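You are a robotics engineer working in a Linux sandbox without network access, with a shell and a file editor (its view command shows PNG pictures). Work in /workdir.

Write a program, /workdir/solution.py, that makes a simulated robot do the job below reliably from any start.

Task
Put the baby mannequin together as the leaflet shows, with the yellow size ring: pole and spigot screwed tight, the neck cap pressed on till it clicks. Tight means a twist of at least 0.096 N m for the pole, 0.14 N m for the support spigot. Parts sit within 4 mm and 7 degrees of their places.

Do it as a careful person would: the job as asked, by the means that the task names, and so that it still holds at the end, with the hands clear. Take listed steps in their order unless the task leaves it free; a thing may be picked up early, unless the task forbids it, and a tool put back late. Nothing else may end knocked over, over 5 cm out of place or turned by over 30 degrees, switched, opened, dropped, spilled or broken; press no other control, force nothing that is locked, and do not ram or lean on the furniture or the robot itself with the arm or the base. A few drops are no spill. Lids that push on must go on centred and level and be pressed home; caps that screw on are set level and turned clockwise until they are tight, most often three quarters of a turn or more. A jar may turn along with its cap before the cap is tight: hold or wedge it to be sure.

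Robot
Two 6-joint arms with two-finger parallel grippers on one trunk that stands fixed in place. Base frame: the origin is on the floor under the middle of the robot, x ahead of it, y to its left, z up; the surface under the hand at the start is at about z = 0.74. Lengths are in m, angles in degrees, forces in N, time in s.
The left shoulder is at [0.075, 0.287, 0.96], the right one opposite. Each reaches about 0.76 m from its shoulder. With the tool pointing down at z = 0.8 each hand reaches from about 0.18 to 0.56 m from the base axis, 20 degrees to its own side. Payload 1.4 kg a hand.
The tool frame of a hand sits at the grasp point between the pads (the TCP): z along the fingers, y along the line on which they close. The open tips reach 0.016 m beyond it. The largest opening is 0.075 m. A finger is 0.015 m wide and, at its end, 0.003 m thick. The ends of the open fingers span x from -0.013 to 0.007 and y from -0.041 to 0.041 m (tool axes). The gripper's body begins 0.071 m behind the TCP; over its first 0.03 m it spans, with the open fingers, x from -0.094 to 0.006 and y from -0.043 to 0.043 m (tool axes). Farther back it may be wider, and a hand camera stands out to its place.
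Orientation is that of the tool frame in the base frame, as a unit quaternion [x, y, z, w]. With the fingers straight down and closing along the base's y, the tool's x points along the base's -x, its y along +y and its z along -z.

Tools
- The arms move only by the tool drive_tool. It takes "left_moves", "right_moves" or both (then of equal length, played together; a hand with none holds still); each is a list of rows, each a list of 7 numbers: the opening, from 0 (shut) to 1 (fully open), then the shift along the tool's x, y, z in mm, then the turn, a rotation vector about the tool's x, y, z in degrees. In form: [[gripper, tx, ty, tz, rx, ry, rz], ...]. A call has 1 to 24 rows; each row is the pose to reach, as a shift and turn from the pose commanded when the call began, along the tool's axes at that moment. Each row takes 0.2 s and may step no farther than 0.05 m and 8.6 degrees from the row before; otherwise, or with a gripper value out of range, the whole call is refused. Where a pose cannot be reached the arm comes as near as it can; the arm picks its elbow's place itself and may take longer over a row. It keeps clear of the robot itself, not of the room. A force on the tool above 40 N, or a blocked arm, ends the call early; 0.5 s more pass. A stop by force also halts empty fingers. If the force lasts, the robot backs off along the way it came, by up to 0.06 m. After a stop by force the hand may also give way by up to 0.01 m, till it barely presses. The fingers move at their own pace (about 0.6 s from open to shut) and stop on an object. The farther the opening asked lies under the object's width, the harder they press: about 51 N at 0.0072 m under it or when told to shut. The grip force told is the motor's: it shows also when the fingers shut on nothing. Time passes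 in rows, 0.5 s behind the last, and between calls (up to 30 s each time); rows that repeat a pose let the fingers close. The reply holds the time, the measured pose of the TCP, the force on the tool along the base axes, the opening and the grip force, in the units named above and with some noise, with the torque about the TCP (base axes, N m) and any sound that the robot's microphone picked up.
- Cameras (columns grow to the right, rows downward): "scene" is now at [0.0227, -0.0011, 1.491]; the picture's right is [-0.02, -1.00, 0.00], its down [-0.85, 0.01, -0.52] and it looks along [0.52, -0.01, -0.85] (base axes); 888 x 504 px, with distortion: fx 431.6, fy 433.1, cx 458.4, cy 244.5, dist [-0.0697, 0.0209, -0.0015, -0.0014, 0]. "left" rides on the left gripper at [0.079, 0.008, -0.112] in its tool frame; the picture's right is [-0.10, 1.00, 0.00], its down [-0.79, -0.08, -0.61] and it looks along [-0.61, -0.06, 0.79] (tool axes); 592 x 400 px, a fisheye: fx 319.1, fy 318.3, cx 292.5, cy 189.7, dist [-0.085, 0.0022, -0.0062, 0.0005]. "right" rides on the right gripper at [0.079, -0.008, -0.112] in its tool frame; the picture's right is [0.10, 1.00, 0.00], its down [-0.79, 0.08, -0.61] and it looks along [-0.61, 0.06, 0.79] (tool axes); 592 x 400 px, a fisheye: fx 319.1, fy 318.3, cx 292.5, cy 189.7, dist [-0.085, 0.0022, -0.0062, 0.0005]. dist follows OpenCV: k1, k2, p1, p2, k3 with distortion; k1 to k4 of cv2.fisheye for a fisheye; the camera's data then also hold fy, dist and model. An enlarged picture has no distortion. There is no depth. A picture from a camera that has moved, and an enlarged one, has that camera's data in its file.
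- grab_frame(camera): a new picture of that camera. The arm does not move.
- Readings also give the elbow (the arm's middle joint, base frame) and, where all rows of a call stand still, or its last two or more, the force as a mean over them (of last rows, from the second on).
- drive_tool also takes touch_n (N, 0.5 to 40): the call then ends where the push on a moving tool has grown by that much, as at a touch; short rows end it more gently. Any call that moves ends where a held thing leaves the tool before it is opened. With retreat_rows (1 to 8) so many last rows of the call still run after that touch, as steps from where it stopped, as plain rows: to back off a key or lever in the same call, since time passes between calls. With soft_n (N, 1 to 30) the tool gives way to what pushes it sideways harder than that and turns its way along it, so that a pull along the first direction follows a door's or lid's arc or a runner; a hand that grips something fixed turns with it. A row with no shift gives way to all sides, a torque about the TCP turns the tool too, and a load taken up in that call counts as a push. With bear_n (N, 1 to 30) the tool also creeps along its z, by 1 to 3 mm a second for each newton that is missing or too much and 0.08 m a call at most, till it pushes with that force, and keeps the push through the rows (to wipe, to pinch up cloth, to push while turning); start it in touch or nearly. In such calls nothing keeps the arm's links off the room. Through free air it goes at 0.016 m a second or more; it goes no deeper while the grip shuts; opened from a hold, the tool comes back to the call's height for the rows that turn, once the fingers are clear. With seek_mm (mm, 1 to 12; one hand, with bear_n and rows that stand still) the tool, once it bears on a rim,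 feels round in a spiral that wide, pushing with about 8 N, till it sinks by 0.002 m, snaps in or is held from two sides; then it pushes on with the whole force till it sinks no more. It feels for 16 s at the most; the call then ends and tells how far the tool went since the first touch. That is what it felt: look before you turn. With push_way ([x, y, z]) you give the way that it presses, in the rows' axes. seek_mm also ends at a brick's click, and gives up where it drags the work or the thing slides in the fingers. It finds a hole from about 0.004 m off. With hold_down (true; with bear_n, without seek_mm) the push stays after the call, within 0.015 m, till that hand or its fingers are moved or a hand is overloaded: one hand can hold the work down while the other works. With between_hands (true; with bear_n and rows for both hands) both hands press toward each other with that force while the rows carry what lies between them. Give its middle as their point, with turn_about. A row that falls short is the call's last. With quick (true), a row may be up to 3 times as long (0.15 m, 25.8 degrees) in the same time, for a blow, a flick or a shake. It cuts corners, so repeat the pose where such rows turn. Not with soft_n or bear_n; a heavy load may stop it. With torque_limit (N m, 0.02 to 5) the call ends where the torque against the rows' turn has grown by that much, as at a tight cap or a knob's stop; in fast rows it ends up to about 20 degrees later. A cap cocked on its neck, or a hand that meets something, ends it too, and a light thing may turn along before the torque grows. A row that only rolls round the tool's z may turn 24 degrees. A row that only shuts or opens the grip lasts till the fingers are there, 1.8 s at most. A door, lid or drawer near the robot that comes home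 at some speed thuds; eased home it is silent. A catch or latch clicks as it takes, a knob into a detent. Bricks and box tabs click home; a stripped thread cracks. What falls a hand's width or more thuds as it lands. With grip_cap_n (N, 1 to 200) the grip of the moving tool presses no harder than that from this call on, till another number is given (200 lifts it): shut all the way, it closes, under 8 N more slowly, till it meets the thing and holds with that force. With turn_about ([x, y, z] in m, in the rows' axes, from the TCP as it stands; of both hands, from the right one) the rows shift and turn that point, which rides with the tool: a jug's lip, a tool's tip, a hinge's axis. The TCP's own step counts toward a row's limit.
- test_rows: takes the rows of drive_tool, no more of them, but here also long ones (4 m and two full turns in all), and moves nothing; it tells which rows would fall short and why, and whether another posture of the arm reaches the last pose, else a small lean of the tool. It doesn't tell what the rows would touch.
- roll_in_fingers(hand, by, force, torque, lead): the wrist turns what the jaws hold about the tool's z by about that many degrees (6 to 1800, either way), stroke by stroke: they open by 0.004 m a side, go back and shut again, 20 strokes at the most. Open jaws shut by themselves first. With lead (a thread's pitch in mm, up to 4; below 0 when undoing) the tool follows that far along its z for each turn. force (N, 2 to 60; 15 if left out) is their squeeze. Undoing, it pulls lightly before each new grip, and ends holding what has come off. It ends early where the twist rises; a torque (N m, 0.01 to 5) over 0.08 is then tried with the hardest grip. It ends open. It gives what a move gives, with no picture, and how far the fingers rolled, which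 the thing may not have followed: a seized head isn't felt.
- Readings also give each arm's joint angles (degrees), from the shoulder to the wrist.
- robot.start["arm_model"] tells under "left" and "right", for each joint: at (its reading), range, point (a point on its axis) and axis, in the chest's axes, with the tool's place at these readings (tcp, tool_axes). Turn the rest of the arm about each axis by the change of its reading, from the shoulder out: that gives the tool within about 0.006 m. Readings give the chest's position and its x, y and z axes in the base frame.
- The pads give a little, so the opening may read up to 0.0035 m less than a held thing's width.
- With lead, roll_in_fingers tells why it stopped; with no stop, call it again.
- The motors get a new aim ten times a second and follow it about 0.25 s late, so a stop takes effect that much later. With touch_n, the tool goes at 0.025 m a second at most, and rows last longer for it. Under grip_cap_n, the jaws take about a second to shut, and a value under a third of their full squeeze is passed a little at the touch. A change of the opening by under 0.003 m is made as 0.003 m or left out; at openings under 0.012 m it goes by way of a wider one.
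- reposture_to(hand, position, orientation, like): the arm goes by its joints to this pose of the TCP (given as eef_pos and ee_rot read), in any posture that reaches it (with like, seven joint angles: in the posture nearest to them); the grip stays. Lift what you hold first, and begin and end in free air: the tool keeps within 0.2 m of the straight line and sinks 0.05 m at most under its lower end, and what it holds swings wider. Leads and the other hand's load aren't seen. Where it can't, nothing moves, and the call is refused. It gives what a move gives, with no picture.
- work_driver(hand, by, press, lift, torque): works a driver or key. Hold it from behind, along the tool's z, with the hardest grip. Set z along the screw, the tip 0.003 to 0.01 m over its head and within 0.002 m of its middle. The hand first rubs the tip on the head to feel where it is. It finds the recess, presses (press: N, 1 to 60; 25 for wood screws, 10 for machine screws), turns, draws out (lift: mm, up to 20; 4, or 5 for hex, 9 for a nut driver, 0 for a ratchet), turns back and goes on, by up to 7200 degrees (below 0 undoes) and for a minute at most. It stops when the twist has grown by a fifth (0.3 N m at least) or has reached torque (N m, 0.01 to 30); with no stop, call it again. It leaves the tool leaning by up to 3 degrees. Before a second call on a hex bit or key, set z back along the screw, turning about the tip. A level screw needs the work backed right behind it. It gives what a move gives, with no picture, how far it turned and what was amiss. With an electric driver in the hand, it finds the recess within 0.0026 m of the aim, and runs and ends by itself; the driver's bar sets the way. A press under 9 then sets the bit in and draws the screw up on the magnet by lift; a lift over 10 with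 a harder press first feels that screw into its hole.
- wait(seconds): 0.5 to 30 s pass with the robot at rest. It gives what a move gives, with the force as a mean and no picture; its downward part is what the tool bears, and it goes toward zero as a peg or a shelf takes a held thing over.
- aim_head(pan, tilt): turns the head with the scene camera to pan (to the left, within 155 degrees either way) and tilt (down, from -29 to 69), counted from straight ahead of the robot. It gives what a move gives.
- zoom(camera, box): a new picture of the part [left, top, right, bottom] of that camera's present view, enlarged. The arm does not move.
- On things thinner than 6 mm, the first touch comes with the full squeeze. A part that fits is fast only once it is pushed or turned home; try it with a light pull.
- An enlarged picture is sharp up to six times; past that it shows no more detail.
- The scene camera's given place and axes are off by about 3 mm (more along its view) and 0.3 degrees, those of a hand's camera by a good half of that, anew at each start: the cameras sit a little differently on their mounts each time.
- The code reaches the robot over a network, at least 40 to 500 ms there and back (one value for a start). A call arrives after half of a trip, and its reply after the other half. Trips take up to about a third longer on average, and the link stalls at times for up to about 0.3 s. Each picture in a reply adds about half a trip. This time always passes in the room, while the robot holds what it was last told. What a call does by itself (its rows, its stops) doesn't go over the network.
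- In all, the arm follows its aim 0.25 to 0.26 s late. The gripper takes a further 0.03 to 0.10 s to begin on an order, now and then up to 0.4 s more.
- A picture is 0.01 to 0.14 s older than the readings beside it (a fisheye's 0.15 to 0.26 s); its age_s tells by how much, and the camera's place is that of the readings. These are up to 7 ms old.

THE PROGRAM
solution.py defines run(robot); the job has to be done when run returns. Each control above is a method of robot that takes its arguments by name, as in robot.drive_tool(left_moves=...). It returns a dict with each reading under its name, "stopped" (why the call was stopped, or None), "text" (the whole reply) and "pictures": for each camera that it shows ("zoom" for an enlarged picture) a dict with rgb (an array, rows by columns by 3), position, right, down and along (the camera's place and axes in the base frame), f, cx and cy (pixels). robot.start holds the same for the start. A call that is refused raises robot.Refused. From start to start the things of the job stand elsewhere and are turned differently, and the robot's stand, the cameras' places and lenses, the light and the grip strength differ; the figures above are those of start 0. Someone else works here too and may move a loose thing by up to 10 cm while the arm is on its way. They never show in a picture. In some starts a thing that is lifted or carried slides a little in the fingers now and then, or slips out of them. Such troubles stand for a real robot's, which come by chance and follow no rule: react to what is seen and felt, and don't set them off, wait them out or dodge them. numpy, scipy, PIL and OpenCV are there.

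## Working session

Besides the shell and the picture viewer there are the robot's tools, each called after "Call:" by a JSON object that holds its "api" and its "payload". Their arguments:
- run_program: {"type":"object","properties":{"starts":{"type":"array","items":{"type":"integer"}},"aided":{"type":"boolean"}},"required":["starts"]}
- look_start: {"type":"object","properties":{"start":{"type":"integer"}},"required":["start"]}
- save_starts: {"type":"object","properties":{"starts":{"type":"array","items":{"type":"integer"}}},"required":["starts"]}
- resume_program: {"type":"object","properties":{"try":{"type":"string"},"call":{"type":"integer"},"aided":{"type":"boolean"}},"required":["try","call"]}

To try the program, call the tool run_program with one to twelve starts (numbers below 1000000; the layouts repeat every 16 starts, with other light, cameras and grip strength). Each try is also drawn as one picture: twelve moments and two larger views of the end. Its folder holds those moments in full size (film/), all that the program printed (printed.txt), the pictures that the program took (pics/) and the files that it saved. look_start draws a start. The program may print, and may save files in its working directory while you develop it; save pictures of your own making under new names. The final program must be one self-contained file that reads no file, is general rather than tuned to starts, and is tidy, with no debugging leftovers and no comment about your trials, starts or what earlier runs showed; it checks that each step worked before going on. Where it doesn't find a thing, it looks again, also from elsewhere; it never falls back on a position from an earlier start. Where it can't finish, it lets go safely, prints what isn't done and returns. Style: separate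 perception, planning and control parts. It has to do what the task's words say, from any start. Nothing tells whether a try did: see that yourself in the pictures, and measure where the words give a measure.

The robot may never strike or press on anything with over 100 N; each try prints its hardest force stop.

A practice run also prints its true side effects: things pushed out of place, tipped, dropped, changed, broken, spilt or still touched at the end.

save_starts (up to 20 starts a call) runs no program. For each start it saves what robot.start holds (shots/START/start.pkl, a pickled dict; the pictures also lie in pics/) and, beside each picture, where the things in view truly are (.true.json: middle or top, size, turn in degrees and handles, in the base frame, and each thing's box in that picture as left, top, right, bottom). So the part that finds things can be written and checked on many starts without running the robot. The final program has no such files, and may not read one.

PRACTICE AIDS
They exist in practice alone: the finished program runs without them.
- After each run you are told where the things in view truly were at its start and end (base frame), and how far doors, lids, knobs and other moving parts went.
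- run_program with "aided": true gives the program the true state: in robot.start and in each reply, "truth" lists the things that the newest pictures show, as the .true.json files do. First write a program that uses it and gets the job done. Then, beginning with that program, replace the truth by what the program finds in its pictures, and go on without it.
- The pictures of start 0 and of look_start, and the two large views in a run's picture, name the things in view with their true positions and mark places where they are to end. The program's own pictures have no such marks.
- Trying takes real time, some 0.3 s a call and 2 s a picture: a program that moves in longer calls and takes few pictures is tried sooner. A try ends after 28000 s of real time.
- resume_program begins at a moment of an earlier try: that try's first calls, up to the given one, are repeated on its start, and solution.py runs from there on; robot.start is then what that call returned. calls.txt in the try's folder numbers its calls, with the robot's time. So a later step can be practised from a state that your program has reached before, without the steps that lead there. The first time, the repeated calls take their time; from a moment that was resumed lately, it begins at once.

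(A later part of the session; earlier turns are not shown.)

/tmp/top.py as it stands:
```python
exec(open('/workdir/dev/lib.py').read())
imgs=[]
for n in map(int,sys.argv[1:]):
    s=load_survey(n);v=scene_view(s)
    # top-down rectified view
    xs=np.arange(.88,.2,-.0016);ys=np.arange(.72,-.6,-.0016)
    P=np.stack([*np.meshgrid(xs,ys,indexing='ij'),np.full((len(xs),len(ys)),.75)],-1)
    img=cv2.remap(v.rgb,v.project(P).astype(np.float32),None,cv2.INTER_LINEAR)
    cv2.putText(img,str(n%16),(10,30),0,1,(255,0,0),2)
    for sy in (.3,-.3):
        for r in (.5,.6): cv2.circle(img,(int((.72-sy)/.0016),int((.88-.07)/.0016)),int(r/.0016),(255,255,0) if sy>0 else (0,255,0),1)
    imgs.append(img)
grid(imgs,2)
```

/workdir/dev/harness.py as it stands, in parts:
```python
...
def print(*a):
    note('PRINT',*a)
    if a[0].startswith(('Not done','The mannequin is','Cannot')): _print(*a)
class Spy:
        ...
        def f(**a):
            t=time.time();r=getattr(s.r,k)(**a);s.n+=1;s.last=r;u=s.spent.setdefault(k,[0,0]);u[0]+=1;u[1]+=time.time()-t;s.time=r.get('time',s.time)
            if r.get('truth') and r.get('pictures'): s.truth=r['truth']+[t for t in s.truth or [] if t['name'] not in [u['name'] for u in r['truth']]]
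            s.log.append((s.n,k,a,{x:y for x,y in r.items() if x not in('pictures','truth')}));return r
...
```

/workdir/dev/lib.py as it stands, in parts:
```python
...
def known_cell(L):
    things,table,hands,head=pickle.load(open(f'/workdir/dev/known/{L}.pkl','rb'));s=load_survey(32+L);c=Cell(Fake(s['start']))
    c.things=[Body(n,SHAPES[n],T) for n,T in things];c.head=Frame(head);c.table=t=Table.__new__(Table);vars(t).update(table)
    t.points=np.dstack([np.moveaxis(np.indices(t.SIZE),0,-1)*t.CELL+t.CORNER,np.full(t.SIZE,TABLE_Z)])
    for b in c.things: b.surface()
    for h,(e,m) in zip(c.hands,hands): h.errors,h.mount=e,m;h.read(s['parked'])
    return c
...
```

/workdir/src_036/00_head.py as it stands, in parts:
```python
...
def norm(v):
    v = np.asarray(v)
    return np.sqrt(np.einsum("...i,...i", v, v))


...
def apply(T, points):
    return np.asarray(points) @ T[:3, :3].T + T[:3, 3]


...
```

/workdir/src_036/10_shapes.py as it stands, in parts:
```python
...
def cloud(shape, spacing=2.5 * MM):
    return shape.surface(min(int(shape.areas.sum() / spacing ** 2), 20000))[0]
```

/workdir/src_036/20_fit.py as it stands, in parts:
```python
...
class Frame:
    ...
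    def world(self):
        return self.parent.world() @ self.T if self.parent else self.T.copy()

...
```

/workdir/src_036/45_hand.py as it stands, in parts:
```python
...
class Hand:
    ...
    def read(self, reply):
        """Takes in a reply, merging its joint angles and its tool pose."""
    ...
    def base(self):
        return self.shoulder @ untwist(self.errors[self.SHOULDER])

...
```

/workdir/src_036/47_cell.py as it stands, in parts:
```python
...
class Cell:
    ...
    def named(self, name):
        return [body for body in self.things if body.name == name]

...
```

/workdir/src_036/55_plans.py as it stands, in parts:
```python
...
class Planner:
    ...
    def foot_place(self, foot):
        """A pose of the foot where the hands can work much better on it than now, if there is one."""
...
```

```bash
cd /workdir; cat src/47_cell.py src/50_room.py
```

```text
# ======================================================================================
# Perception: keeping track of the hands and the things
# ======================================================================================

class Sighting:
    """A fit of some things, what is joined to them, and hands to some views. Only adopting it changes them."""

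    def __init__(self, cell, views, sought, hands, reach, doubt=0, in_hand=1.5 * MM):
        self.hands, self.loose = hands, [b for b in cell.things if any(b in cell.family(body) for body in sought)]
        marks = [b for b in cell.marks() if hands and b not in self.loose]
        self.priors = [hand.prior() for hand in hands]
        self.priors += [Prior(body, body.spread + doubt ** 2 * body.slack()) for body in self.loose]
        self.fit = Fit(views, self.loose + marks, self.priors, cell.things, reach, in_hand=in_hand)
        self.credits = {body: self.fit.credit(body) for body in [*sought, *[None] * bool(hands)]}
        self.denied = any(credit < (0.32 if body and cell.holder_of(body) else 0.4)
                          for body, credit in self.credits.items())
        report(cell, views, sought, hands, self, doubt)
        self.poses = {prior.frame: prior.frame.T for prior in self.priors}
        for prior in self.priors:
            prior.frame.T = prior.T

    def versus(self, other, lead=0.05):
        """This sighting, unless the other is clearly better."""
        return other if sum(other.credits.values()) > sum(self.credits.values()) + lead else self

    def adopt(self, anyhow=False):
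        """Moves the things to where the fit has them, unless the views deny that they are there."""
        if self.denied and not anyhow:
            return False
        for frame, T in self.poses.items():
            frame.T = T
        for hand, prior in zip(self.hands, self.priors):
            hand.learn(prior, self.fit.spread_of(hand.tool))
        for body in self.loose:
            body.surface()
            body.spread = self.fit.spread_of(body) + body.slack() / 36
        return True


class Cell:
    """The robot, its cameras, and what is known about the things before it."""

    WORKPLACE = np.array(list(itertools.product((0.24, 0.85), (-0.58, 0.7), (TABLE_Z, 0.88))))
    LARGE = ("hip", "waist", "chest", "foot", "holder", "board")
    SMALL = ("arm", "arm", "neck", "cap", "yellow", "blue", "cover", "spigot", "pole")

    def __init__(self, robot):
        self.robot = robot
        self.hands = [Hand(name, robot.start) for name in HANDS]
        self.things, self.doubted = [], set()
        self.head = self.table = None
        self.clicks = 0
        self.lenses = {name: View(picture) for name, picture in robot.start["pictures"].items()}

    def call(self, control, **arguments):
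        try:
            reply = getattr(self.robot, control)(**arguments)
        except self.robot.Refused as refusal:
            raise Trouble(f"{control} was refused: {refusal}") from refusal
        for hand in self.hands:
            hand.read(reply)
        self.clicks += "click" in reply["text"] or "snap" in reply["text"]
        return reply

    def named(self, name):
        return [body for body in self.things if body.name == name]

    def mounted(self, name):
        return [body for body in self.named(name) if body.chain()[-1] in self.named("foot")]

    def family(self, body):
        return [b for b in self.things if b.chain()[-1] is body.chain()[-1]]

    def missing(self):
        return list((Counter(self.LARGE + self.SMALL) - Counter(b.name for b in self.things)).elements())

    def forget(self, body):
        self.things = [b for b in self.things if b is not body]
        for hand in self.hands:
            hand.load = None if hand.load is body else hand.load

    def other(self, hand):
        return self.hands[1 - self.hands.index(hand)]

    def holder_of(self, body):
        return next((hand for hand in self.hands if hand.tool in body.chain()), None)

    def marks(self):
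        """The things that stand firm at well-known places."""
        return [b for b in self.things if b.name not in LYING + ("leaflet",) and not self.holder_of(b)]

    def view(self, hand=None, point=None, span=None):
        """A picture by a hand's camera or the head's; enlarged if a point and its span are given."""
        camera = hand.name if hand else "scene"
        lens = self.lenses[camera]
        lens.T, lens.parent = (hand.mount, hand.tool) if hand else (np.eye(4), self.head)
        if point is None:
            picture = self.robot.grab_frame(camera=camera)["pictures"][camera]
        else:
            half = np.clip(span / 2 * lens.f[0] / norm(point - lens.eye()), 42, 150)
            half = half * (np.ones(2) if hand else lens.size / lens.size[1])
            middle = np.clip(lens.project(point), half, lens.size - half)
            frame = np.r_[middle - half, middle + half].astype(int).tolist()
            picture = self.robot.zoom(camera=camera, box=frame)["pictures"]["zoom"]
        view = View(picture, lens.T, lens.parent)
        view.screens = [body for h in self.hands for body in h.bodies()
                        if not (h is hand and (body is h.camera or body.name == "link"))]
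        return view

    def views_of(self, body, hand):
        views = [self.view(hand), self.view(None, body.middle(), 2.5 * body.shape.radius + 0.05)]
        if hand.load is body and body.shape.radius < 0.05:
            views.append(self.view(hand, body.middle(), 0.08))
        return views

    def overview(self, f=1400.0):
        """A sharp view of the whole workplace by the head's camera."""
        view = self.view()
        pixels = view.project(self.WORKPLACE)
        size = (0.93 * view.size * view.f[0] / f).astype(int)
        low, high = np.maximum(pixels.min(0), 0), np.minimum(pixels.max(0), view.size) - size
        corners = [np.linspace(a, b, int((b - a) / (0.85 * n)) + 2).astype(int) for a, b, n in zip(low, high, size)]
        boxes = [np.r_[corner, corner + size].tolist() for corner in itertools.product(*corners)]
        view.sharpen(self.WORKPLACE, [self.robot.zoom(camera="scene", box=b)["pictures"]["zoom"] for b in boxes], f)
        return view

    def survey(self):
        """Maps the table, finds the things on it, and from their sizes how the head's camera sits."""
        self.head = Frame(View.told(self.robot.grab_frame(camera="scene")["pictures"]["scene"]))
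        plain, view = self.view(), self.overview()
        self.table = Table(plain)
        search = Search([plain], self.table, [])
        search.gather(["leaflet"], 0.3)
        search = Search([view], self.table, search.known)
        search.gather(self.LARGE, 0.35)
        self.things = search.known
        marks = self.marks()
        for body in marks:
            body.loosen((10, 10, 0.05), (0.02, 0.02, 3))
        priors = [Prior(self.head, np.r_[4 * MM, 4 * MM, 8 * MM, np.full(3, 0.35 * DEG)])]
        Fit([view], marks, priors + [Prior(b, b.spread) for b in marks], self.things, 4 * MM)
        for body in marks:
            body.spread = body.slack() / 16
        self.table.mark_clutter(Evidence(view, self.table, self.things))
        self.seek([view])
        return view.freeze()

    def seek(self, views):
        """Finds those of the missing things that the views show; gives the spots where the rest may lie."""
        search = Search(views, self.table, self.things)
        search.gather(self.missing())
        note("  seek", len(views), [truth(self, b) for b in search.known[len(self.things):]])
        self.things = search.known
        return self.table.hideouts(search)

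    def sight(self, views, sought, hands, reach):
        """Fits the things near their places, and where that is not convincing, farther off too."""
        best, far = Sighting(self, views, sought, hands, reach), reach + 9 * MM
        for body in [hand.load for hand in self.hands if hand.load in sought]:
            if best.credits[body] < 0.7:
                best = best.versus(Sighting(self, views, sought, hands, reach, 1, in_hand=reach))
            if best.credits[body] < 0.6:
                best = best.versus(self.slid(views, body, sought, hands, reach))
            if best.credits[body] < 0.45:
                best = best.versus(Sighting(self, views, sought, hands, far, 3, in_hand=far))
            if best.credits[body] < 0.75 and body.name == "pole":
                with body.supposed(body.parent, best.poses[body] @ END_FOR_END):
                    best = best.versus(Sighting(self, views, sought, hands, reach, 1, in_hand=reach), 0.1)
        if min(best.credits.values()) < 0.45:
            best = best.versus(Sighting(self, views, sought, hands, far, 3))
        return best

    def slid(self, views, body, sought, hands, reach):
        """The sighting of a part that has slid down in the fingers or swung in them."""
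        offers, tool = [], body.parent
        down, own = unit(-tool.T[2, :3] * (1, 0, 1)), [view for view in views if view.parent is tool]
        for length, swung in itertools.product(np.arange(0, 21, 4) * MM, np.array([0, -11, 11]) * DEG):
            with body.supposed(tool, shift(down * length) @ turn(EY * swung) @ body.T):
                share, amount = Fit(own, [body], [Prior(body, body.leeway(2, 4))], self.things, 3 * MM, 90).support()
                offers.append((share * min(amount / 20, 1) - length, body.T))
        with body.supposed(tool, max(offers, key=lambda offer: offer[0])[1]):
            return Sighting(self, views, sought, hands, reach, 1)

    def clings(self, body, hand, places, view):
        """Tells whether a part that was let go has come along with the hand, at one of these poses in the tool's frame."""
        needed = max(Sighting(self, [view], [body], (), 5 * MM).credits[body] + 0.2, 0.6)
        for T in places if needed < 0.8 else ():
            with body.supposed(hand.tool, T):
                if Sighting(self, [view], [body], (), 4 * MM, 1, in_hand=4 * MM).credits[body] > needed:
                    return True
        return False

    def observe(self, views, sought, hands=(), reach=5 * MM):
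        """Takes in what the views show of some things and hands; changes nothing if the things are not there."""
        return self.sight(views, sought, hands, reach).adopt()

    def confirm(self, views, sought, hands=(), reach=5 * MM):
        if not self.observe(views, sought, hands, reach):
            self.doubted.update(body for body in sought if body.parent is None and body.name in JOINTS)
            raise Trouble(f"the {' or the '.join(body.name for body in sought)} is not where it was")

    def align(self, views, body, host, places, hand):
        """Tells whether the views show a part in one of these poses on a host, or just above or below it."""
        root, before = host.chain()[-1], (body.parent, body.T, body.spread)
        free, bound = self.sight(views, [body, root], [hand], 5 * MM), []
        for T in places:
            body.parent, body.T = host, T
            body.spread = 2 * body.slack() + body.leeway((0, 0, 3), (0, 0, 1))
            bound.append(Sighting(self, views, [body, root], [hand], 4 * MM))
        best = max(bound, key=lambda sighting: sighting.fit.credit(body))
        note("  align", free.fit.credit(body), [sighting.fit.credit(body) for sighting in bound])
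        if best.fit.credit(body) > max(0.8 * free.fit.credit(body), 0.27):
            return best.adopt(True)
        body.parent, body.T, body.spread = before
        free.adopt()
        return False

    def strays(self, view):
        """The things on the table that a view does not show at their places."""
        return [body for body in self.things if body.parent is None and body.name != "leaflet"
                and (body in self.doubted or not self.observe([view], [body], reach=4 * MM))]

    def fallen(self, view):
        """Takes off the mannequin each part that a view shows on the table instead of on it."""
        for body in [b for b in self.things if isinstance(b.parent, Body)]:
            if body in self.things and Sighting(self, [view], [body], (), 4 * MM).denied:
                others = [b for b in self.things if body not in b.chain()]
                if not Search([view], self.table, self.things).gather([body.name], 0.6):
                    self.things = others

    def trace(self, root, views):
        """Follows a thing that carries others to where it has been shoved."""
        family, before = self.family(root), root.T
        search = Search(views, self.table, [b for b in self.things if b not in family])
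        moves = poses(np.eye(3), np.mgrid[-0.14:0.14:0.007, -0.14:0.14:0.007, 0:1].reshape(3, -1).T)
        worth = sum(search.weigh(b.shape, moves @ b.world())[0] * b.shape.areas.sum() for b in family)
        root.T = moves[worth.argmax()] @ before
        root.unsettle(3)
        if not self.observe(views, [root], reach=10 * MM):
            root.T = before

    def reconsider(self, body, views):
        """Searches anew for a thing whose outline misleads; tells whether it lies much otherwise than thought."""
        search, T = Search(views, self.table, [b for b in self.things if b is not body]), body.world()
        guesses = [T, T @ turn(EX * np.pi, body.shape.centre)] + search.guesses(body.name, True)
        offers = [search.judge(body.name, guess, True) for guess in guesses]
        worth, sure, _, best = max(offers, key=lambda offer: offer[0])
        axes = (0, 2) if body.name in SYMMETRY else (2,)
        same = [offer[0] for offer in offers if norm(offer[3].middle() - body.middle()) < 4 * MM
                and all(angle(offer[3].T[:3, k], T[:3, k]) < 12 * DEG for k in axes)]
        note("  reconsider", [round(o[0], 2) for o in offers], sure, same, truth(self, body), truth(self, best))
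        if sure > 0.5 and worth > 1.12 * max(same, default=0):
            body.T, body.spread = best.T, best.spread
            return True
        return False

    def locate(self, hand):
        """Finds where a hand truly is from its camera's view of the things, and gives that view."""
        view, marks, prior = self.view(hand), self.marks(), hand.prior()
        Fit([view], marks, [prior], self.things, float(np.clip(2.5 * hand.doubt(), 4 * MM, 40 * MM)), 60)
        fit = Fit([view], marks, [prior], self.things, 3 * MM, 100)
        share, amount = fit.support()
        note("  locate", hand.name, share, amount, prior.miss() * 1e3)
        if share < 0.55 or amount < 60:
            hand.tool.T = prior.T
        else:
            hand.learn(prior, fit.spread_of(hand.tool))
        return view.freeze()

    def find_mount(self, hand):
        """Finds how the camera sits on the hand from its view of the fingers."""
        view = self.view(hand)
        view.screens = [hand.palm]
        fit = Fit([view], hand.fingers, [Prior(view, np.repeat([1.7 * MM, 0.17 * DEG], 3))], (), 6 * MM, 200)
        if fit.support()[0] > 0.55:
            hand.mount = view.T
        return fit.support()[0] > 0.55

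# ======================================================================================
# Planning: clearance and paths
# ======================================================================================

AROUND = unit([way for way in itertools.product((-1, 0, 1), repeat=3) if any(way)])


class Room:
    """What one arm has to keep clear of: the table, the things, the other arm and the stand."""
    FAR = 0.04
    STAND = np.array([0.16, 0.92])

    def __init__(self, hand, table, bodies, other=None):
        self.hand, self.table, self.other = hand, table, other
        self.heights = table.unknown_heights()
        points = [apply(b.world(), cloud(b.shape)) for b in bodies] + [np.zeros((1, 3))]
        self.tree = cKDTree(np.concatenate(points), balanced_tree=False)

    def gaps(self, actual, on_tool):
        """For each posture, the least gap to the table, and that to anything else."""
        centres, radii = self.hand.balls(actual, on_tool)
        x, y, z = np.moveaxis(centres, -1, 0)
        gaps = np.full(x.shape, self.FAR)
        for chosen in (radii < 0.015, radii >= 0.015):
            reach = self.FAR + radii[chosen].max()
            gaps[..., chosen] = self.tree.query(centres[..., chosen, :], distance_upper_bound=reach)[0]
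        gaps = np.minimum(gaps, z - self.heights[self.table.index(centres)])
        stand = np.minimum(np.maximum(x - self.STAND[0], z - self.STAND[1]), np.hypot(x, y) - 0.12)
        stand[..., :len(LINK_BALLS[1])] = np.inf
        gaps = np.minimum(gaps, stand)
        if self.other is not None:
            near = (np.abs(centres - self.other[:, :3].mean(0)) < np.ptp(self.other[:, :3], axis=0) + 0.1).all(-1)
            gaps[near] = np.minimum(gaps[near], (cdist(centres[near], self.other[:, :3]) - self.other[:, 3]).min(1))
        return (z - radii).min(-1) - TABLE_Z, np.minimum((gaps - radii).min(-1), self.FAR)

    def gap(self, actual, on_tool):
        return np.minimum(*self.gaps(actual, on_tool))

    def way_out(self, move, opening):
        """The straight move, as like this one as may be, on which the tool keeps clear of things."""
        hand = self.hand
        ways = unit(np.concatenate([[unit(move)]] + [unit(move) + share * AROUND for share in (0.35, 0.9, 2.5)]))
        moves = np.concatenate([ways * norm(move) * share for share in (1, 0.5)])
        actual = hand.rough(poses(np.eye(3), moves[:, None] * np.linspace(0, 1, 8)[1:, None]) @ hand.tool.T)
        usable = hand.margin(actual).min(1) > min(hand.margin(hand.actual()) - 0.5 * DEG, 0)
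        if not usable.any():
            return np.zeros(3)
        moves, gaps = moves[usable], self.gap(actual[usable], hand.cargo(opening)) / MM
        worth = gaps.min(1).clip(None, 2) + gaps.clip(None, 8).mean(1) / 3 + 5 * moves @ move / (move @ move)
        return moves[worth.argmax()]


class Route:
    """Finds an arm's way to a true posture, by two trees that grow toward each other.

    The gap to be kept narrows toward both ends. A load stays over the table, a bulky one upright.
    """
    LEVERS = np.array([0.5, 0.5, 0.45, 0.25, 0.2, 0.15])
    STRIDE = 0.1

    def __init__(self, room, goal, opening):
        self.room, self.hand, self.random = room, room.hand, np.random.default_rng(0)
        self.ends, self.on_tool = np.array([self.hand.actual(), goal]), self.hand.cargo(opening)
        self.end_gaps = room.gap(self.ends, self.on_tool) - 1.5 * MM
        self.bulky = self.hand.load is not None and self.hand.load.shape.radius > 0.085
        self.wanted = self.steepness = None

    def find(self):
        """True postures along the way, the closer together the nearer they are to things."""
        for self.wanted, self.steepness, effort in ((0.02, 0.3, 400), (0.012, 0.25, 700), (0.006, 0.15, 1500),
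                                                    (0.004, 0.03, 1500)):
            path = self.ends if self.passable(*self.ends) else self.search(effort)
            if path is not None:
                return np.concatenate([self.paced(a, b) for a, b in itertools.pairwise(self.shorten(path))])
        raise Trouble("found no free way for the arm")

    def length(self, a, b):
        return norm((a - b) * self.LEVERS)

    def between(self, a, b):
        return np.linspace(a, b, int(self.length(a, b) / (0.4 * self.wanted + 0.004)) + 2)

    def tools(self, actual):
        return self.hand.base() @ self.hand.linkage.forward(actual)

    def free(self, way):
        travel, load = self.length(way[:, None], self.ends), self.hand.load
        need = np.maximum(self.end_gaps + 7 * self.wanted * travel,
                          np.minimum(self.end_gaps + self.steepness * travel, 2 * MM))
        free = self.room.gap(way, self.on_tool) >= np.minimum(need.min(1), self.wanted)
        if load is not None:
            T, table = self.tools(np.r_[way, self.ends]) @ load.T, self.room.table
            inside, rise = table.inside[table.index(T[:, :3, 3])], T[:, 2, 2]
            free &= inside[:-2] > min(*inside[-2:], 0.05) - 0.01
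            free &= (rise[:-2] > min(*rise[-2:], np.cos(12 * DEG)) - 0.01) | (not self.bulky)
        return free

    def passable(self, a, b):
        way = self.between(a, b)[:0:-1]
        return all(self.free(way[k::4]).all() for k in range(min(4, len(way))))

    def exits(self, end):
        """Postures straight up from an end, or back along its tool, or both; one list for each way."""
        T = self.tools(end)
        ways = unit([UP, -T[:3, 2], UP - T[:3, 2], UP - T[:3, 2] * (2, 2, 0)])
        return self.hand.rough(poses(np.eye(3), ways[:, None] * np.array([0.02, 0.04, 0.08, 0.14])[:, None]) @ T)

    def stations(self, count):
        """Postures scattered about the way, near its ends, and anywhere before the robot."""
        random, (A, B), size = self.random, self.tools(self.ends), 12 * count
        t = random.uniform(-0.3, 1.3, size).clip(0, 1)[:, None]
        near = random.choice([0.25, 0.6, 1.0, 1.5], size)[:, None]
        R = A[:3, :3] @ Rotation.from_rotvec(t * rotvec(A[:3, :3].T @ B[:3, :3])).as_matrix()
        turns = random.normal(0, 0.45, (size, 3)) * near * (not self.bulky, not self.bulky, 1)
        p = A[:3, 3] + t * (B - A)[:3, 3] + near * random.uniform((-0.2, -0.15, -0.08), (0.1, 0.15, 0.3), (size, 3))
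        actual = self.hand.rough(poses(Rotation.from_rotvec(turns).as_matrix() @ R, p))
        if not self.bulky:
            actual[::8] = random.uniform((-70, -40, 30, -80, 20, -110), (90, 70, 150, 85, 160, 110),
                                         actual[::8].shape) * DEG
        return actual[self.hand.margin(actual) > 3 * DEG][:count]

    def grow(self, tree, target):
        """Adds to a tree one stride toward the target, if there is room for it."""
        nodes, parents = tree
        lengths = self.length(np.array(nodes), target)
        i = lengths.argmin()
        way = self.between(nodes[i], nodes[i] + (target - nodes[i]) * min(self.STRIDE / (lengths[i] + 1e-9), 1))[1:]
        count = np.r_[self.free(way), False].argmin()
        if count >= min(len(way), 2):
            nodes.append(way[count - 1])
            parents.append(i)
        return count == len(way)

    def search(self, effort):
        trees = [([end], [0]) for end in self.ends]
        for (nodes, parents), end in zip(trees, self.ends):
            for line in self.exits(end):
                last = 0
                for q in itertools.takewhile(lambda q: self.hand.margin(q) > 2 * DEG, line):
                    if not self.passable(nodes[last], q):
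                        break
                    nodes.append(q)
                    parents.append(last)
                    last = len(nodes) - 1
        for k, station in enumerate(self.stations(effort)):
            one, other = trees[k % 2], trees[1 - k % 2]
            size = len(one[0])
            self.grow(one, station)
            while len(one[0]) > size and self.grow(other, one[0][-1]):
                if self.length(other[0][-1], one[0][-1]) < 1e-6:
                    return self.branch(*trees[0])[::-1] + self.branch(*trees[1])[1:]
        return None

    @staticmethod
    def branch(nodes, parents):
        path = [len(nodes) - 1]
        while path[-1]:
            path.append(parents[path[-1]])
        return [nodes[i] for i in path]

    def shorten(self, path):
        for _ in range(2 if len(path) > 2 else 0):
            marks = [path[0]] + [q for a, b in itertools.pairwise(path) for q in np.linspace(a, b, 4)[1:]]
            path, i = [marks[0]], 0
            while i < len(marks) - 1:
                i = next((k for k in range(len(marks) - 1, i + 1, -1) if self.passable(marks[i], marks[k])), i + 1)
                path.append(marks[i])
            path = path[::-1]
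        return path

    def paced(self, a, b):
        way = self.between(a, b)
        gaps = minimum_filter1d(self.room.gap(way, self.on_tool), 5)
        rows = np.cumsum(self.length(way[1], way[0]) / (gaps.clip(2 * MM) + 8 * MM))
        shares = np.interp(np.linspace(rows[0], rows[-1], int(rows[-1] - rows[0]) + 2), rows, np.linspace(0, 1, len(way)))
        return a + shares[1:, None] * (b - a)
```

```bash
cd /workdir; cat src/46_find.py; cat dev/dry.py dev/top.py dev/show.sh
```

```text
# ======================================================================================
# Perception: finding the things
# ======================================================================================

# For each material, the range of warmth, brightness and greenness in which it shows, the table's being zero.
LOOKS = np.array([[(-0.15, 0.14), (-1.3, 0.6), (-0.1, 0.1)], [(0.41, 0.68), (-0.8, 0.9), (-0.04, 0.12)],
                  [(0.93, 1.8), (-1.2, 0.5), (-0.12, 0.14)], [(0.7, 2.6), (-1.2, 0.8), (0.17, 0.9)],
                  [(-1.2, -0.21), (-1.6, 0.2), (-0.25, 0.02)], [(0.7, 1.0), (-0.7, 0.6), (-0.04, 0.15)],
                  [(0.15, 0.42), (-3, -0.15), (-0.08, 0.05)], [(0.14, 0.41), (-1.3, 1.2), (-0.06, 0.05)],
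                  [(0.27, 0.48), (-0.3, 0.9), (-0.05, 0.05)], [(9, 9), (9, 9), (9, 9)]], np.float32)
BLUR = np.array([0.07, 0.25, 0.04], np.float32)
# How far glare widens these ranges downward and upward.
GLARE = np.array([(0.2, 0, 0), (0, 0, 0.1)], np.float32)
# How well a spot counts as explained by each material, whatever it looks like.
CREDIT = np.array([0, 0.4, 0.4, 0.4, 0.4, 0.4, 0.4, 0.6, 0.9, 0.75])


def disc(cells):
    return cv2.getStructuringElement(cv2.MORPH_ELLIPSE, (int(cells) | 1,) * 2)


class Table:
    """A map of the table's top: how far in from its edge each spot is, and where clutter lies."""
    CELL, SIZE, CORNER = 0.004, (350, 500), np.array([0.0, -1.0])

    def __init__(self, view):
        spots = np.moveaxis(np.indices(self.SIZE), 0, -1) * self.CELL + self.CORNER
        self.points = np.dstack([spots, np.full(self.SIZE, TABLE_Z)])
        tones = view.sample(view.project(self.points))[..., :3]
        middle = (np.abs(spots - (0.55, 0)) < (0.2, 0.45)).all(-1)
        plain = (np.abs(tones - np.median(tones[middle], 0)) < (0.13, 0.7, 0.06)).all(-1).astype(np.uint8)
        _, patches, sizes, _ = cv2.connectedComponentsWithStats(cv2.morphologyEx(plain, cv2.MORPH_OPEN, disc(7)))
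        large = (patches > 0) & (sizes[patches, cv2.CC_STAT_AREA] * self.CELL ** 2 > 0.008)
        top = cv2.fillConvexPoly(np.zeros_like(plain), cv2.convexHull(cv2.findNonZero(large.astype(np.uint8))), 1)
        self.inside = self.CELL * np.subtract(*(cv2.distanceTransform(m, cv2.DIST_L2, 5) for m in (top, 1 - top)))
        self.clutter = np.zeros(self.SIZE, bool)

    def index(self, points):
        cells = ((points[..., :2] - self.CORNER) / self.CELL).round().astype(int)
        return tuple(np.moveaxis(cells.clip(0, np.array(self.SIZE) - 1), -1, 0))

    def mark_clutter(self, evidence):
        """Takes for clutter the unknown patches in a view that are wider than any small part."""
        spots, shown = evidence.spots(self.points)
        strange = shown & np.isinf(evidence.depth[spots]) & (evidence.likeness[spots, TABLE] < 0.4)
        cores = cv2.erode((strange | (self.inside < 0.01)).astype(np.uint8), disc(0.1 / self.CELL))
        self.clutter = cv2.dilate(cores & (self.inside > 0.02), disc(0.13 / self.CELL)) > 0

    def relief(self, bodies, highest=0.02):
        """The height of the table and of the things on it, as far as these are flat."""
        heights = np.full(self.SIZE, TABLE_Z)
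        for body in bodies:
            if body.name in FLAT or highest > 0.02:
                points = apply(body.world(), cloud(body.shape))
                points = points[points[:, 2] < TABLE_Z + highest]
                np.maximum.at(heights, self.index(points), points[:, 2])
        return heights

    def unknown_heights(self):
        """How high things of unknown shape may reach: on the clutter and beside the table."""
        beside = (self.inside < 0.02) & (self.points[..., 0] > self.points[self.inside > 0, 0].min() + 0.09)
        return np.where(beside & (self.inside < -0.01), TABLE_Z + 0.12, (self.clutter | beside) * (TABLE_Z + 0.04))

    def spare(self, bodies):
        """How far each spot is from these things, from the clutter and from the edge."""
        free = (self.relief(bodies, 1.0) == TABLE_Z) & ~self.clutter
        return np.minimum(self.CELL * cv2.distanceTransform(free.astype(np.uint8), cv2.DIST_L2, 5), self.inside + 0.01)

    def hideouts(self, search):
        """Points of the table where a thing may lie that a search has not found."""
        unknown = (self.inside > 0.01) & ~self.clutter & (self.relief(search.known, 1.0) == TABLE_Z)
        for evidence in search.evidence:
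            spots, shown = evidence.spots(self.points)
            unknown &= ~(shown & np.isinf(evidence.depth[spots]) & (evidence.likeness[spots, TABLE] > 0.6))
        unknown = cv2.erode((unknown & (self.points[..., 0] < 0.78)).astype(np.uint8), disc(3)) > 0
        return self.points[unknown] + UP * 0.01


class Evidence:
    """What each spot of a view looks like, and how well the things known so far explain it."""

    def __init__(self, view, table, known):
        self.view, self.eye, self.step = view, view.eye(), max(2, int(view.f[0] / 450))
        self.size = view.size // self.step
        whole = view.tones[:self.size[1] * self.step, :self.size[0] * self.step]
        tones = cv2.resize(whole, self.size.tolist(), interpolation=cv2.INTER_AREA).reshape(-1, 4)
        pixels = np.indices(self.size[::-1])[::-1].reshape(2, -1).T * self.step + (self.step - 1) / 2
        self.rays = view.rays(pixels)
        self.ground = self.eye + self.rays * ((TABLE_Z - self.eye[2]) / np.minimum(self.rays[:, 2:], -1e-3))
        cells = table.index(self.ground)
        self.on_table = (table.inside[cells] > 0.006) & ~table.clutter[cells] & view.shows(pixels)
        self.depth, self.material = np.full(len(pixels), np.inf), np.where(self.on_table, TABLE, OTHER)
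        for body in view.screens + list(known):
            self.add(body)
        bare = tones[self.material == TABLE, :3] if (self.material == TABLE).any() else tones[:, :3]
        glare, tones = tones[:, 3:], tones[:, :3] - np.median(bare, 0)
        self.likeness = np.stack([(np.minimum(tones - low + glare * GLARE[0], high - tones + glare * GLARE[1])
                                   / BLUR + 0.5).clip(0, 1).prod(1) for low, high in LOOKS.transpose(0, 2, 1)], 1)

    def add(self, body):
        back = inv(body.world())
        depth, face = body.shape.cast(apply(back, self.eye), self.rays @ back[:3, :3].T)
        nearer = depth < self.depth
        self.depth[nearer], self.material[nearer] = depth[nearer], body.shape.material[face[nearer]]

    def spots(self, points):
        pixels = self.view.project(points)
        shown = self.view.shows(pixels, self.step)
        column, row = np.moveaxis((pixels * shown[..., None] + 0.5).astype(int) // self.step, -1, 0)
        return row * self.size[0] + column, shown

    def surplus(self, spots, material):
        """How much better a material would explain these spots than what is thought to be there."""
        present = self.material[spots]
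        return self.likeness[spots, material] - np.maximum(self.likeness[spots, present], CREDIT[present])

    def weigh(self, points, areas, material):
        """For each set of points, the area by which they explain the view better, and the area that shows."""
        (spots, shown), depth = self.spots(points), norm(points - self.eye)
        areas = (((self.eye - points) * areas).sum(-1) / depth).clip(0) * (shown & (depth < self.depth[spots]))
        return (areas * self.surplus(spots, material)).sum(1), areas.sum(1)


@functools.cache
def sample_of(shape, count=220):
    """Points on the outside of a shape, their areas as vectors, and their materials; the shape shows an area of 1."""
    points, faces = shape.surface(count)
    seen = np.zeros(count, bool)
    for way in unit(np.array(list(itertools.product((-1, 0.1, 1), repeat=3)))):
        eye = shape.centre + way
        seen |= shape.cast(eye, unit(points - eye))[0] > norm(points - eye) - 1e-4
    return points[seen], shape.normals[faces[seen]] * 4 / seen.sum(), shape.material[faces[seen]]


class Search:
    """Looks in some views for things that the known ones do not explain."""

    def __init__(self, views, table, known):
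        self.views, self.table, self.known = views, table, list(known)
        self.evidence = [Evidence(view, table, known) for view in views]
        self.random = np.random.default_rng(len(views))

    def weigh(self, shape, T):
        if len(T) > 200:
            return np.concatenate([self.weigh(shape, part) for part in np.array_split(T, len(T) // 200 + 1)], 1)
        points, areas, material = sample_of(shape)
        points, areas = (a @ np.swapaxes(T[:, :3, :3], 1, 2) for a in (points, areas))
        return np.sum([e.weigh(points + T[:, None, :3, 3], areas, material) for e in self.evidence], 0)

    def _settle(self, shape, R, middles, relief, eyes):
        """Poses with these axes that slide along their lines of sight till they rest on something."""
        spokes = (sample_of(shape)[0] - shape.centre).astype(np.float32) @ np.swapaxes(R, 1, 2).astype(np.float32)
        for _ in range(2):
            points = middles[:, None].astype(np.float32) + spokes
            clearance = (points[..., 2] - relief[self.table.index(points)]).min(1)
            middles = middles - (middles - eyes) * (clearance / (middles - eyes)[:, 2])[:, None]
        return poses(R, middles - R @ shape.centre)

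    def _seeds(self, shape, count):
        """Points at table level, and the eyes that see the shape's main colour there."""
        material, rows = np.bincount(shape.material, shape.areas).argmax(), []
        for e in self.evidence:
            spots = np.flatnonzero(e.on_table & (e.ground[:, 0] < 0.95))
            spots = spots[e.surplus(spots, material) > 0.45]
            rows.append(np.c_[e.ground[spots], np.tile(e.eye, (len(spots), 1))])
        rows = np.concatenate(rows)
        return np.hsplit(self.random.choice(rows, count) if len(rows) else rows, 2)

    def _likelihood(self, name, T):
        """How likely a thing is to rest in these poses: the lower, the likelier, and on the table only."""
        middles = T[:, :3, :3] @ SHAPES[name].centre + T[:, :3, 3]
        raised = (middles[:, 2] - apply(RESTS[name][0], SHAPES[name].centre)[2]).clip(0) / SHAPES[name].radius
        return (self.table.inside[self.table.index(middles)] > -0.008) / (1 + 0.25 * raised)

    @staticmethod
    def _distinct(name, T, worth, count, apart):
        """The best poses, but none that differs little from a better one, and not all at one place."""
        shape, ways, R = SHAPES[name], SYMMETRY.get(name, 0), T[:, :3, :3]
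        facing = R[:, :, 0] if ways == 1 else (R[:, :, 0, None] * R[:, None, :, 0]).reshape(-1, 9) * (ways > 0)
        marks = np.c_[(R @ shape.centre + T[:, :3, 3]) / shape.radius, R[:, :, 2], facing]
        worth, keep = worth.copy(), []
        while worth.max() > 0 and len(keep) < count:
            keep.append(worth.argmax())
            gaps = marks - marks[keep[-1]]
            worth *= (norm(gaps) > apart) * np.where(norm(gaps[:, :3]) < 1.5, 1 - 1.2 / count, 1)
        return keep

    def guesses(self, name, tilted):
        """The poses that explain the most: as the thing usually rests, or tilted anyhow."""
        shape, random = SHAPES[name], self.random
        relief = cv2.erode(self.table.relief(self.known), disc(3))
        middles, eyes = self._seeds(shape, 3000 if tilted else 1500)
        middles = middles + random.normal(0, 0.5 * shape.radius, middles.shape) * random.random((len(middles), 1)) * (1, 1, 0)
        rests = random.choice(np.array(RESTS[name])[:, :3, :3], len(middles))
        R = rotations(UP, random.uniform(0, 2 * np.pi, len(middles))) @ rests
        if tilted and len(R):
            R[::2] = Rotation.random(len(R[::2]), random).as_matrix()
        T, worth = np.zeros((0, 4, 4)), np.zeros(0)
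        for size, count in zip(np.geomspace(1, 0.05, 20), np.geomspace(200, 30, 20)):
            if not len(R):
                return []
            tries = self._settle(shape, R, middles, relief, eyes)
            T, worth = np.r_[T, tries], np.r_[worth, self.weigh(shape, tries)[0] * self._likelihood(name, tries)]
            keep = self._distinct(name, T, worth, count, (0.2 if tilted else 0.03) + size / 2)
            T, worth, eyes, copies = T[keep], worth[keep], self.evidence[0].eye, np.repeat(T[keep], 6, 0)
            turns = random.normal(0, 0.4 * size, (len(copies), 3)) * (tilted, tilted, 1)
            R = rotations(EX, turns[:, 0]) @ rotations(EY, turns[:, 1]) @ rotations(UP, turns[:, 2]) @ copies[:, :3, :3]
            middles = copies[:, :3, :3] @ shape.centre + copies[:, :3, 3]
            middles[:, :2] += random.normal(0, 0.3 * size * shape.radius, (len(R), 2))
        keep = self._distinct(name, T, worth, *((12, 0.5) if tilted else (6, 0.06)))
        return [T[k] for k in keep if worth[k] > 0.4 * worth.max()]

    def judge(self, name, T, tilted):
        """Fits a guess to the edges: how good it then is, and the thing."""
        body = Body(name, SHAPES[name], T)
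        if tilted:
            body.loosen((4, 4, 2), 8)
        else:
            body.T[2, 3] = TABLE_Z
            body.loosen((8, 8, 0.2), (0.1, 0.1, 10))
        fit = Fit(self.views, [body], [Prior(body, body.spread)], self.known, max(4 * MM, 0.12 * body.shape.radius), 70)
        body.surface()
        body.spread = fit.spread_of(body) + body.slack() / 16
        gain, shown = self.weigh(body.shape, body.T[None])[:, 0] + 1e-9
        mark(body, fit.support()[0], gain / shown, shown)
        sure = fit.support()[0] * (gain > 0.2 * shown) * (gain > (0.3 * min(len(self.views), 3) if tilted else 0.06))
        return sure ** 2 * gain / shown ** 0.5 * self._likelihood(name, body.T[None])[0], sure, gain, body

    def gather(self, names, least=0.55):
        """Finds a thing for each name, the surest first, and gives the names that are left."""
        names, anyhow = list(names), False
        while names:
            offers, left = [], len(names)
            for name in dict.fromkeys(names):
                tilted = anyhow or name in LYING
                offers += [self.judge(name, T, tilted) for T in self.guesses(name, tilted)]
            passed = set()
            for _, sure, gain, body in sorted(offers, key=lambda offer: -offer[0]):
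                if sure > least and body.name in names and body.name not in passed:
                    passed.add(body.name)
                    if self.weigh(body.shape, body.T[None])[0, 0] > 0.75 * gain:
                        names.remove(body.name)
                        self.add(body)
            if len(names) == left and (anyhow or set(names) <= set(LYING)):
                break
            anyhow = len(names) == left
        return names

    def add(self, body):
        self.known.append(body)
        for evidence in self.evidence:
            evidence.add(body)
exec(open('/workdir/dev/lib.py').read())
def dry(c):
    p=Planner(c);N=lambda n:c.named(n)[0];out=[]
    def bring(b,goals,rise=.04,stops=True,depth=0):
        for k in range(7):
            o=p.hindrance(b) if depth<2 else None
            if o:
                out.append(f'[aside {o.name}');ok=aside(o,b.middle(),depth+1);out.append(']')
                if ok: continue
            pl=p.plan(b,goals,rise,stops)
            if pl.goal is None:
                d=next(filter(None,(f(b) for f in p.last_resorts(b))),None)
                if isinstance(d,Hold):
                    h=d.hand;q0,w0=h.q,h.width;out.append(f'makeshift {h.name[0]} {d.cost:.1f} w{d.width/MM:.0f} ok{p.feasible(d,b)}')
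                    h.q=h.solve(shift(UP*.04)@b.world()@d.T);h.width=d.width-.002;h._place();b.parent,b.T,h.load=h.tool,inv(d.shut),b
                    pl=p.plan(b,goals,rise,stops);T=pl.goal if pl.goal is not None else p.landing_place(h)
                    out.append(f'{pl.cost:.1f}'+''.join(m.hand.name[0].upper() for m in pl.holds)+('' if pl.final else ','))
                    b.parent,b.T,h.load=None,T,None;h.q,h.width=q0,w0;h._place()
                    if pl.final: return True
                    continue
                if d is None: out.append(f'***FAIL src {p.effort(b,p.rooms([b])):.1f}');return False
                out.append(f'nudge {d.hand.name[0]} {d.move[:2]} t{np.degrees(np.arccos(-d.tool[2,2])):.0f}');b.T=shift(d.move-unit(d.move)*.006)@b.T;continue
            out.append(f'{pl.cost:.1f}'+''.join(m.hand.name[0].upper() for m in pl.holds)+('' if pl.final else ','));b.T=pl.goal
            if pl.final: return True
        out.append('***LOOP')
    def aside(b,away,depth=0):
        rooms=p.later_rooms(b);places=p.free_places(b,6,away);good=[T for T in places if p.effort(b,rooms,T)<2.5]
        ok=bring(b,good or places,.04,False,depth);out.append(f'{len(good)}/{len(places)} {b.middle()[:2]}');return ok
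    f=N('foot');T=p.foot_place(f)
    if T is not None: out.append(f'foot {T[:2,3]}');bring(f,[T],.04,False)
    out.append(f'r{[round(float(norm((f.T-h.base())[:2,3])),2) for h in c.hands]}')
    for n in ('cover','pole','yellow','spigot','hip','waist','chest','arm','arm','neck','cap'):
        t=time.time()
        if n=='hip':
            for b in [b for b in c.things if b.name in ORDER[5:]]:
                e=p.effort(b,p.later_rooms(b))
                if e>max(p.HARD,p.effort(b,p.rooms([b]))+2) or np.isinf(e) and p.makeshift(b): out.append(f'[early {b.name}');aside(b,None);out.append(']')
        bs=[b for b in c.named(n) if b.parent is None];j=JOINTS[n];host=N(j.host)
        if not bs: out.append(f'| {n} missing');continue
        b=bs[0];goals=[x for x in seats(n,host) if not any(o.parent and np.allclose(o.world(),x) for o in c.named(n))]
        out.append('| '+n);ok=bring(b,goals,j.travel+(.075 if n=='hip' else .02))
        b.T=min(goals,key=lambda x:norm(twist(inv(x)@b.T)));b.join(host)
        if n in('pole','spigot'):
            b.T=shift(-UP*.005)@b.T;h,a,z=p.strokes(b,apply(b.world(),(0,0,.04)));out.append(f's{h.name[0]}{(a-z)/DEG:.0f}')
        if time.time()-t>8: out.append(f'({time.time()-t:.0f}s)')
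    return ' '.join(out)
if __name__=='__main__':
    for L in map(int,sys.argv[1:]): print(L,dry(known_cell(L)),flush=True)
import sys;sys.path.insert(0,'/workdir/dev')
from lib import *
COL={CREAM:(240,220,190),WOOD:(170,110,50),YELLOW:(240,210,0),BLUE:(40,80,230),BOARD:(200,160,100),BLACK:(20,20,20),STEEL:(120,120,140),PAPER:(255,255,255),OTHER:(255,0,255)}
def top(c,k=620,extra=()):
    img=np.full((int(.72*k),int(1.3*k),3),185,np.uint8);px=lambda P:np.c_[(.68-P[...,1].ravel())*k,(.92-P[...,0].ravel())*k]
    t=c.table;P=t.points[(t.inside<0)|t.clutter];U=px(P).astype(int)
    for u in U: cv2.rectangle(img,tuple(u-1),tuple(u+1),(110,130,110),-1)
    fs=[(apply(b.world(),q),m) for b in list(c.things)+list(extra) for q,m in zip(b.shape.quads,b.shape.material)]
    for q,m in sorted(fs,key=lambda f:f[0][:,2].mean()): cv2.fillConvexPoly(img,(px(q)*16).astype(np.int32),[int(x*(.75+.25*abs(unit(np.cross(q[2]-q[0],q[3]-q[1]))[2]))) for x in COL[m]],cv2.LINE_AA,4)
    for h in c.hands:
        for r in (.6,.7): cv2.circle(img,tuple(px(h.base()[:3,3])[0].astype(int)),int(r*k),(255,0,0),1,cv2.LINE_AA)
    return img
if __name__=='__main__':
    imgs=[]
    for L in map(int,sys.argv[1:]):
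        i=top(known_cell(L));cv2.putText(i,str(L),(5,25),0,.9,(0,0,0),2);imgs.append(i)
    grid(imgs,2)
#!/bin/bash
# dev/show.sh RUN_startS from to [all]: log lines between call numbers
python - "$@" <<'PY'
import sys,re
d,a,b=sys.argv[1],int(sys.argv[2]),int(sys.argv[3]);full=len(sys.argv)>4;n=0
for l in open(f'/workdir/runs/{d}/out.txt'):
    m=re.search(r'@(\d+)',l)
    if m: n=int(m.group(1))
    if a<=n<=b and 'stops so far' not in l[:26] and 'locate' not in l and (full or not re.match(r'    @\d+ look all',l)) and 'reconsider' not in l[:12] or a<=n<=b and full and 'reconsider' in l:
        l=re.sub(r' +',' ',l.rstrip());l=l.replace('[ ','[').replace(' ]',']')
        if 'File "' in l: l='  TB '+' '.join(re.findall(r'in (\w+)',l))
        if not full: l=re.sub(r' <foot [^>]*>','',l)
        print(l[:230])
PY
```

```bash
cd /workdir; export OMP_NUM_THREADS=1 OPENBLAS_NUM_THREADS=1; cat > /tmp/fp.py <<'E'
exec(open('/workdir/dev/lib.py').read())
for L in range(16):
    c=known_cell(L);p=Planner(c);f=c.named('foot')[0];T=p.foot_place(f)
    def desc(T):
        r=sorted(round(float(norm((T-h.base())[:2,3])),3) for h in c.hands)
        d=[(round((norm((apply(b.world(),cloud(b.shape))-T[:3,3])[:,:2]).min()-f.shape.radius)*1e3),b.name) for b in c.things if b is not f]
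        return f'{T[:2,3].round(3)} r{r} {sorted(d)[:3]}'
    print(L,'here',desc(f.T))
    if T is not None: print('    ->',desc(T))
print(f.shape.radius)
E
python /tmp/fp.py; python dev/top.py 7 4 8 12
```

```text
0 here [0.403 0.008] r[0.451, 0.453] [(10, 'arm'), (53, 'pole'), (65, 'hip')]
    -> [ 0.388 -0.012] r[0.428, 0.454] [(34, 'arm'), (35, 'pole'), (51, 'board')]
1 here [0.424 0.123] r[0.402, 0.547] [(-3, 'pole'), (38, 'cover'), (39, 'hip')]
2 here [0.522 0.112] r[0.481, 0.618] [(27, 'yellow'), (64, 'cover'), (72, 'pole')]
    -> [0.472 0.127] r[0.43, 0.592] [(20, 'pole'), (23, 'cover'), (45, 'yellow')]
3 here [0.487 0.175] r[0.437, 0.641] [(23, 'spigot'), (28, 'cover'), (59, 'waist')]
4 here [0.496 0.133] r[0.479, 0.613] [(70, 'yellow'), (75, 'hip'), (82, 'waist')]
    -> [0.441 0.138] r[0.426, 0.579] [(29, 'yellow'), (53, 'hip'), (62, 'pole')]
5 here [0.503 0.122] r[0.466, 0.601] [(63, 'cover'), (68, 'spigot'), (73, 'arm')]
    -> [0.463 0.122] r[0.429, 0.573] [(31, 'cover'), (65, 'hip'), (80, 'arm')]
6 here [0.506 0.154] r[0.471, 0.645] [(35, 'cover'), (56, 'waist'), (59, 'yellow')]
    -> [0.396 0.164] r[0.364, 0.58] [(32, 'pole'), (39, 'hip'), (78, 'board')]
7 here [0.562 0.176] r[0.519, 0.686] [(24, 'arm'), (42, 'arm'), (57, 'hip')]
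    -> [0.482 0.126] r[0.459, 0.594] [(8, 'pole'), (10, 'board'), (16, 'arm')]
8 here [0.482 0.012] r[0.5, 0.519] [(-4, 'pole'), (40, 'board'), (69, 'hip')]
    -> [0.427 0.057] r[0.43, 0.507] [(27, 'hip'), (55, 'pole'), (86, 'board')]
9 here [0.507 0.054] r[0.513, 0.564] [(25, 'spigot'), (62, 'cover'), (63, 'yellow')]
    -> [0.467 0.174] r[0.43, 0.62] [(28, 'hip'), (34, 'waist'), (34, 'yellow')]
10 here [0.475 0.117] r[0.452, 0.578] [(49, 'hip'), (56, 'cover'), (67, 'board')]
    -> [0.41  0.092] r[0.406, 0.516] [(30, 'board'), (64, 'hip'), (126, 'cover')]
11 here [0.385 0.01 ] r[0.432, 0.456] [(-9, 'arm'), (41, 'board'), (57, 'cover')]
12 here [0.51 0.23] r[0.442, 0.689] [(46, 'spigot'), (48, 'cover'), (56, 'yellow')]
    -> [0.485 0.18 ] r[0.429, 0.635] [(33, 'board'), (33, 'cover'), (33, 'yellow')]
13 here [0.554 0.121] r[0.521, 0.647] [(45, 'cover'), (57, 'arm'), (63, 'waist')]
    -> [0.474 0.161] r[0.432, 0.618] [(7, 'hip'), (11, 'cover'), (60, 'pole')]
14 here [0.462 0.157] r[0.421, 0.61] [(54, 'board'), (58, 'hip'), (86, 'waist')]
15 here [0.455 0.018] r[0.495, 0.503] [(-11, 'arm'), (67, 'holder'), (81, 'waist')]
    -> [ 0.39  -0.017] r[0.43, 0.466] [(26, 'arm'), (66, 'board'), (75, 'holder')]
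0.08658696540473051
```

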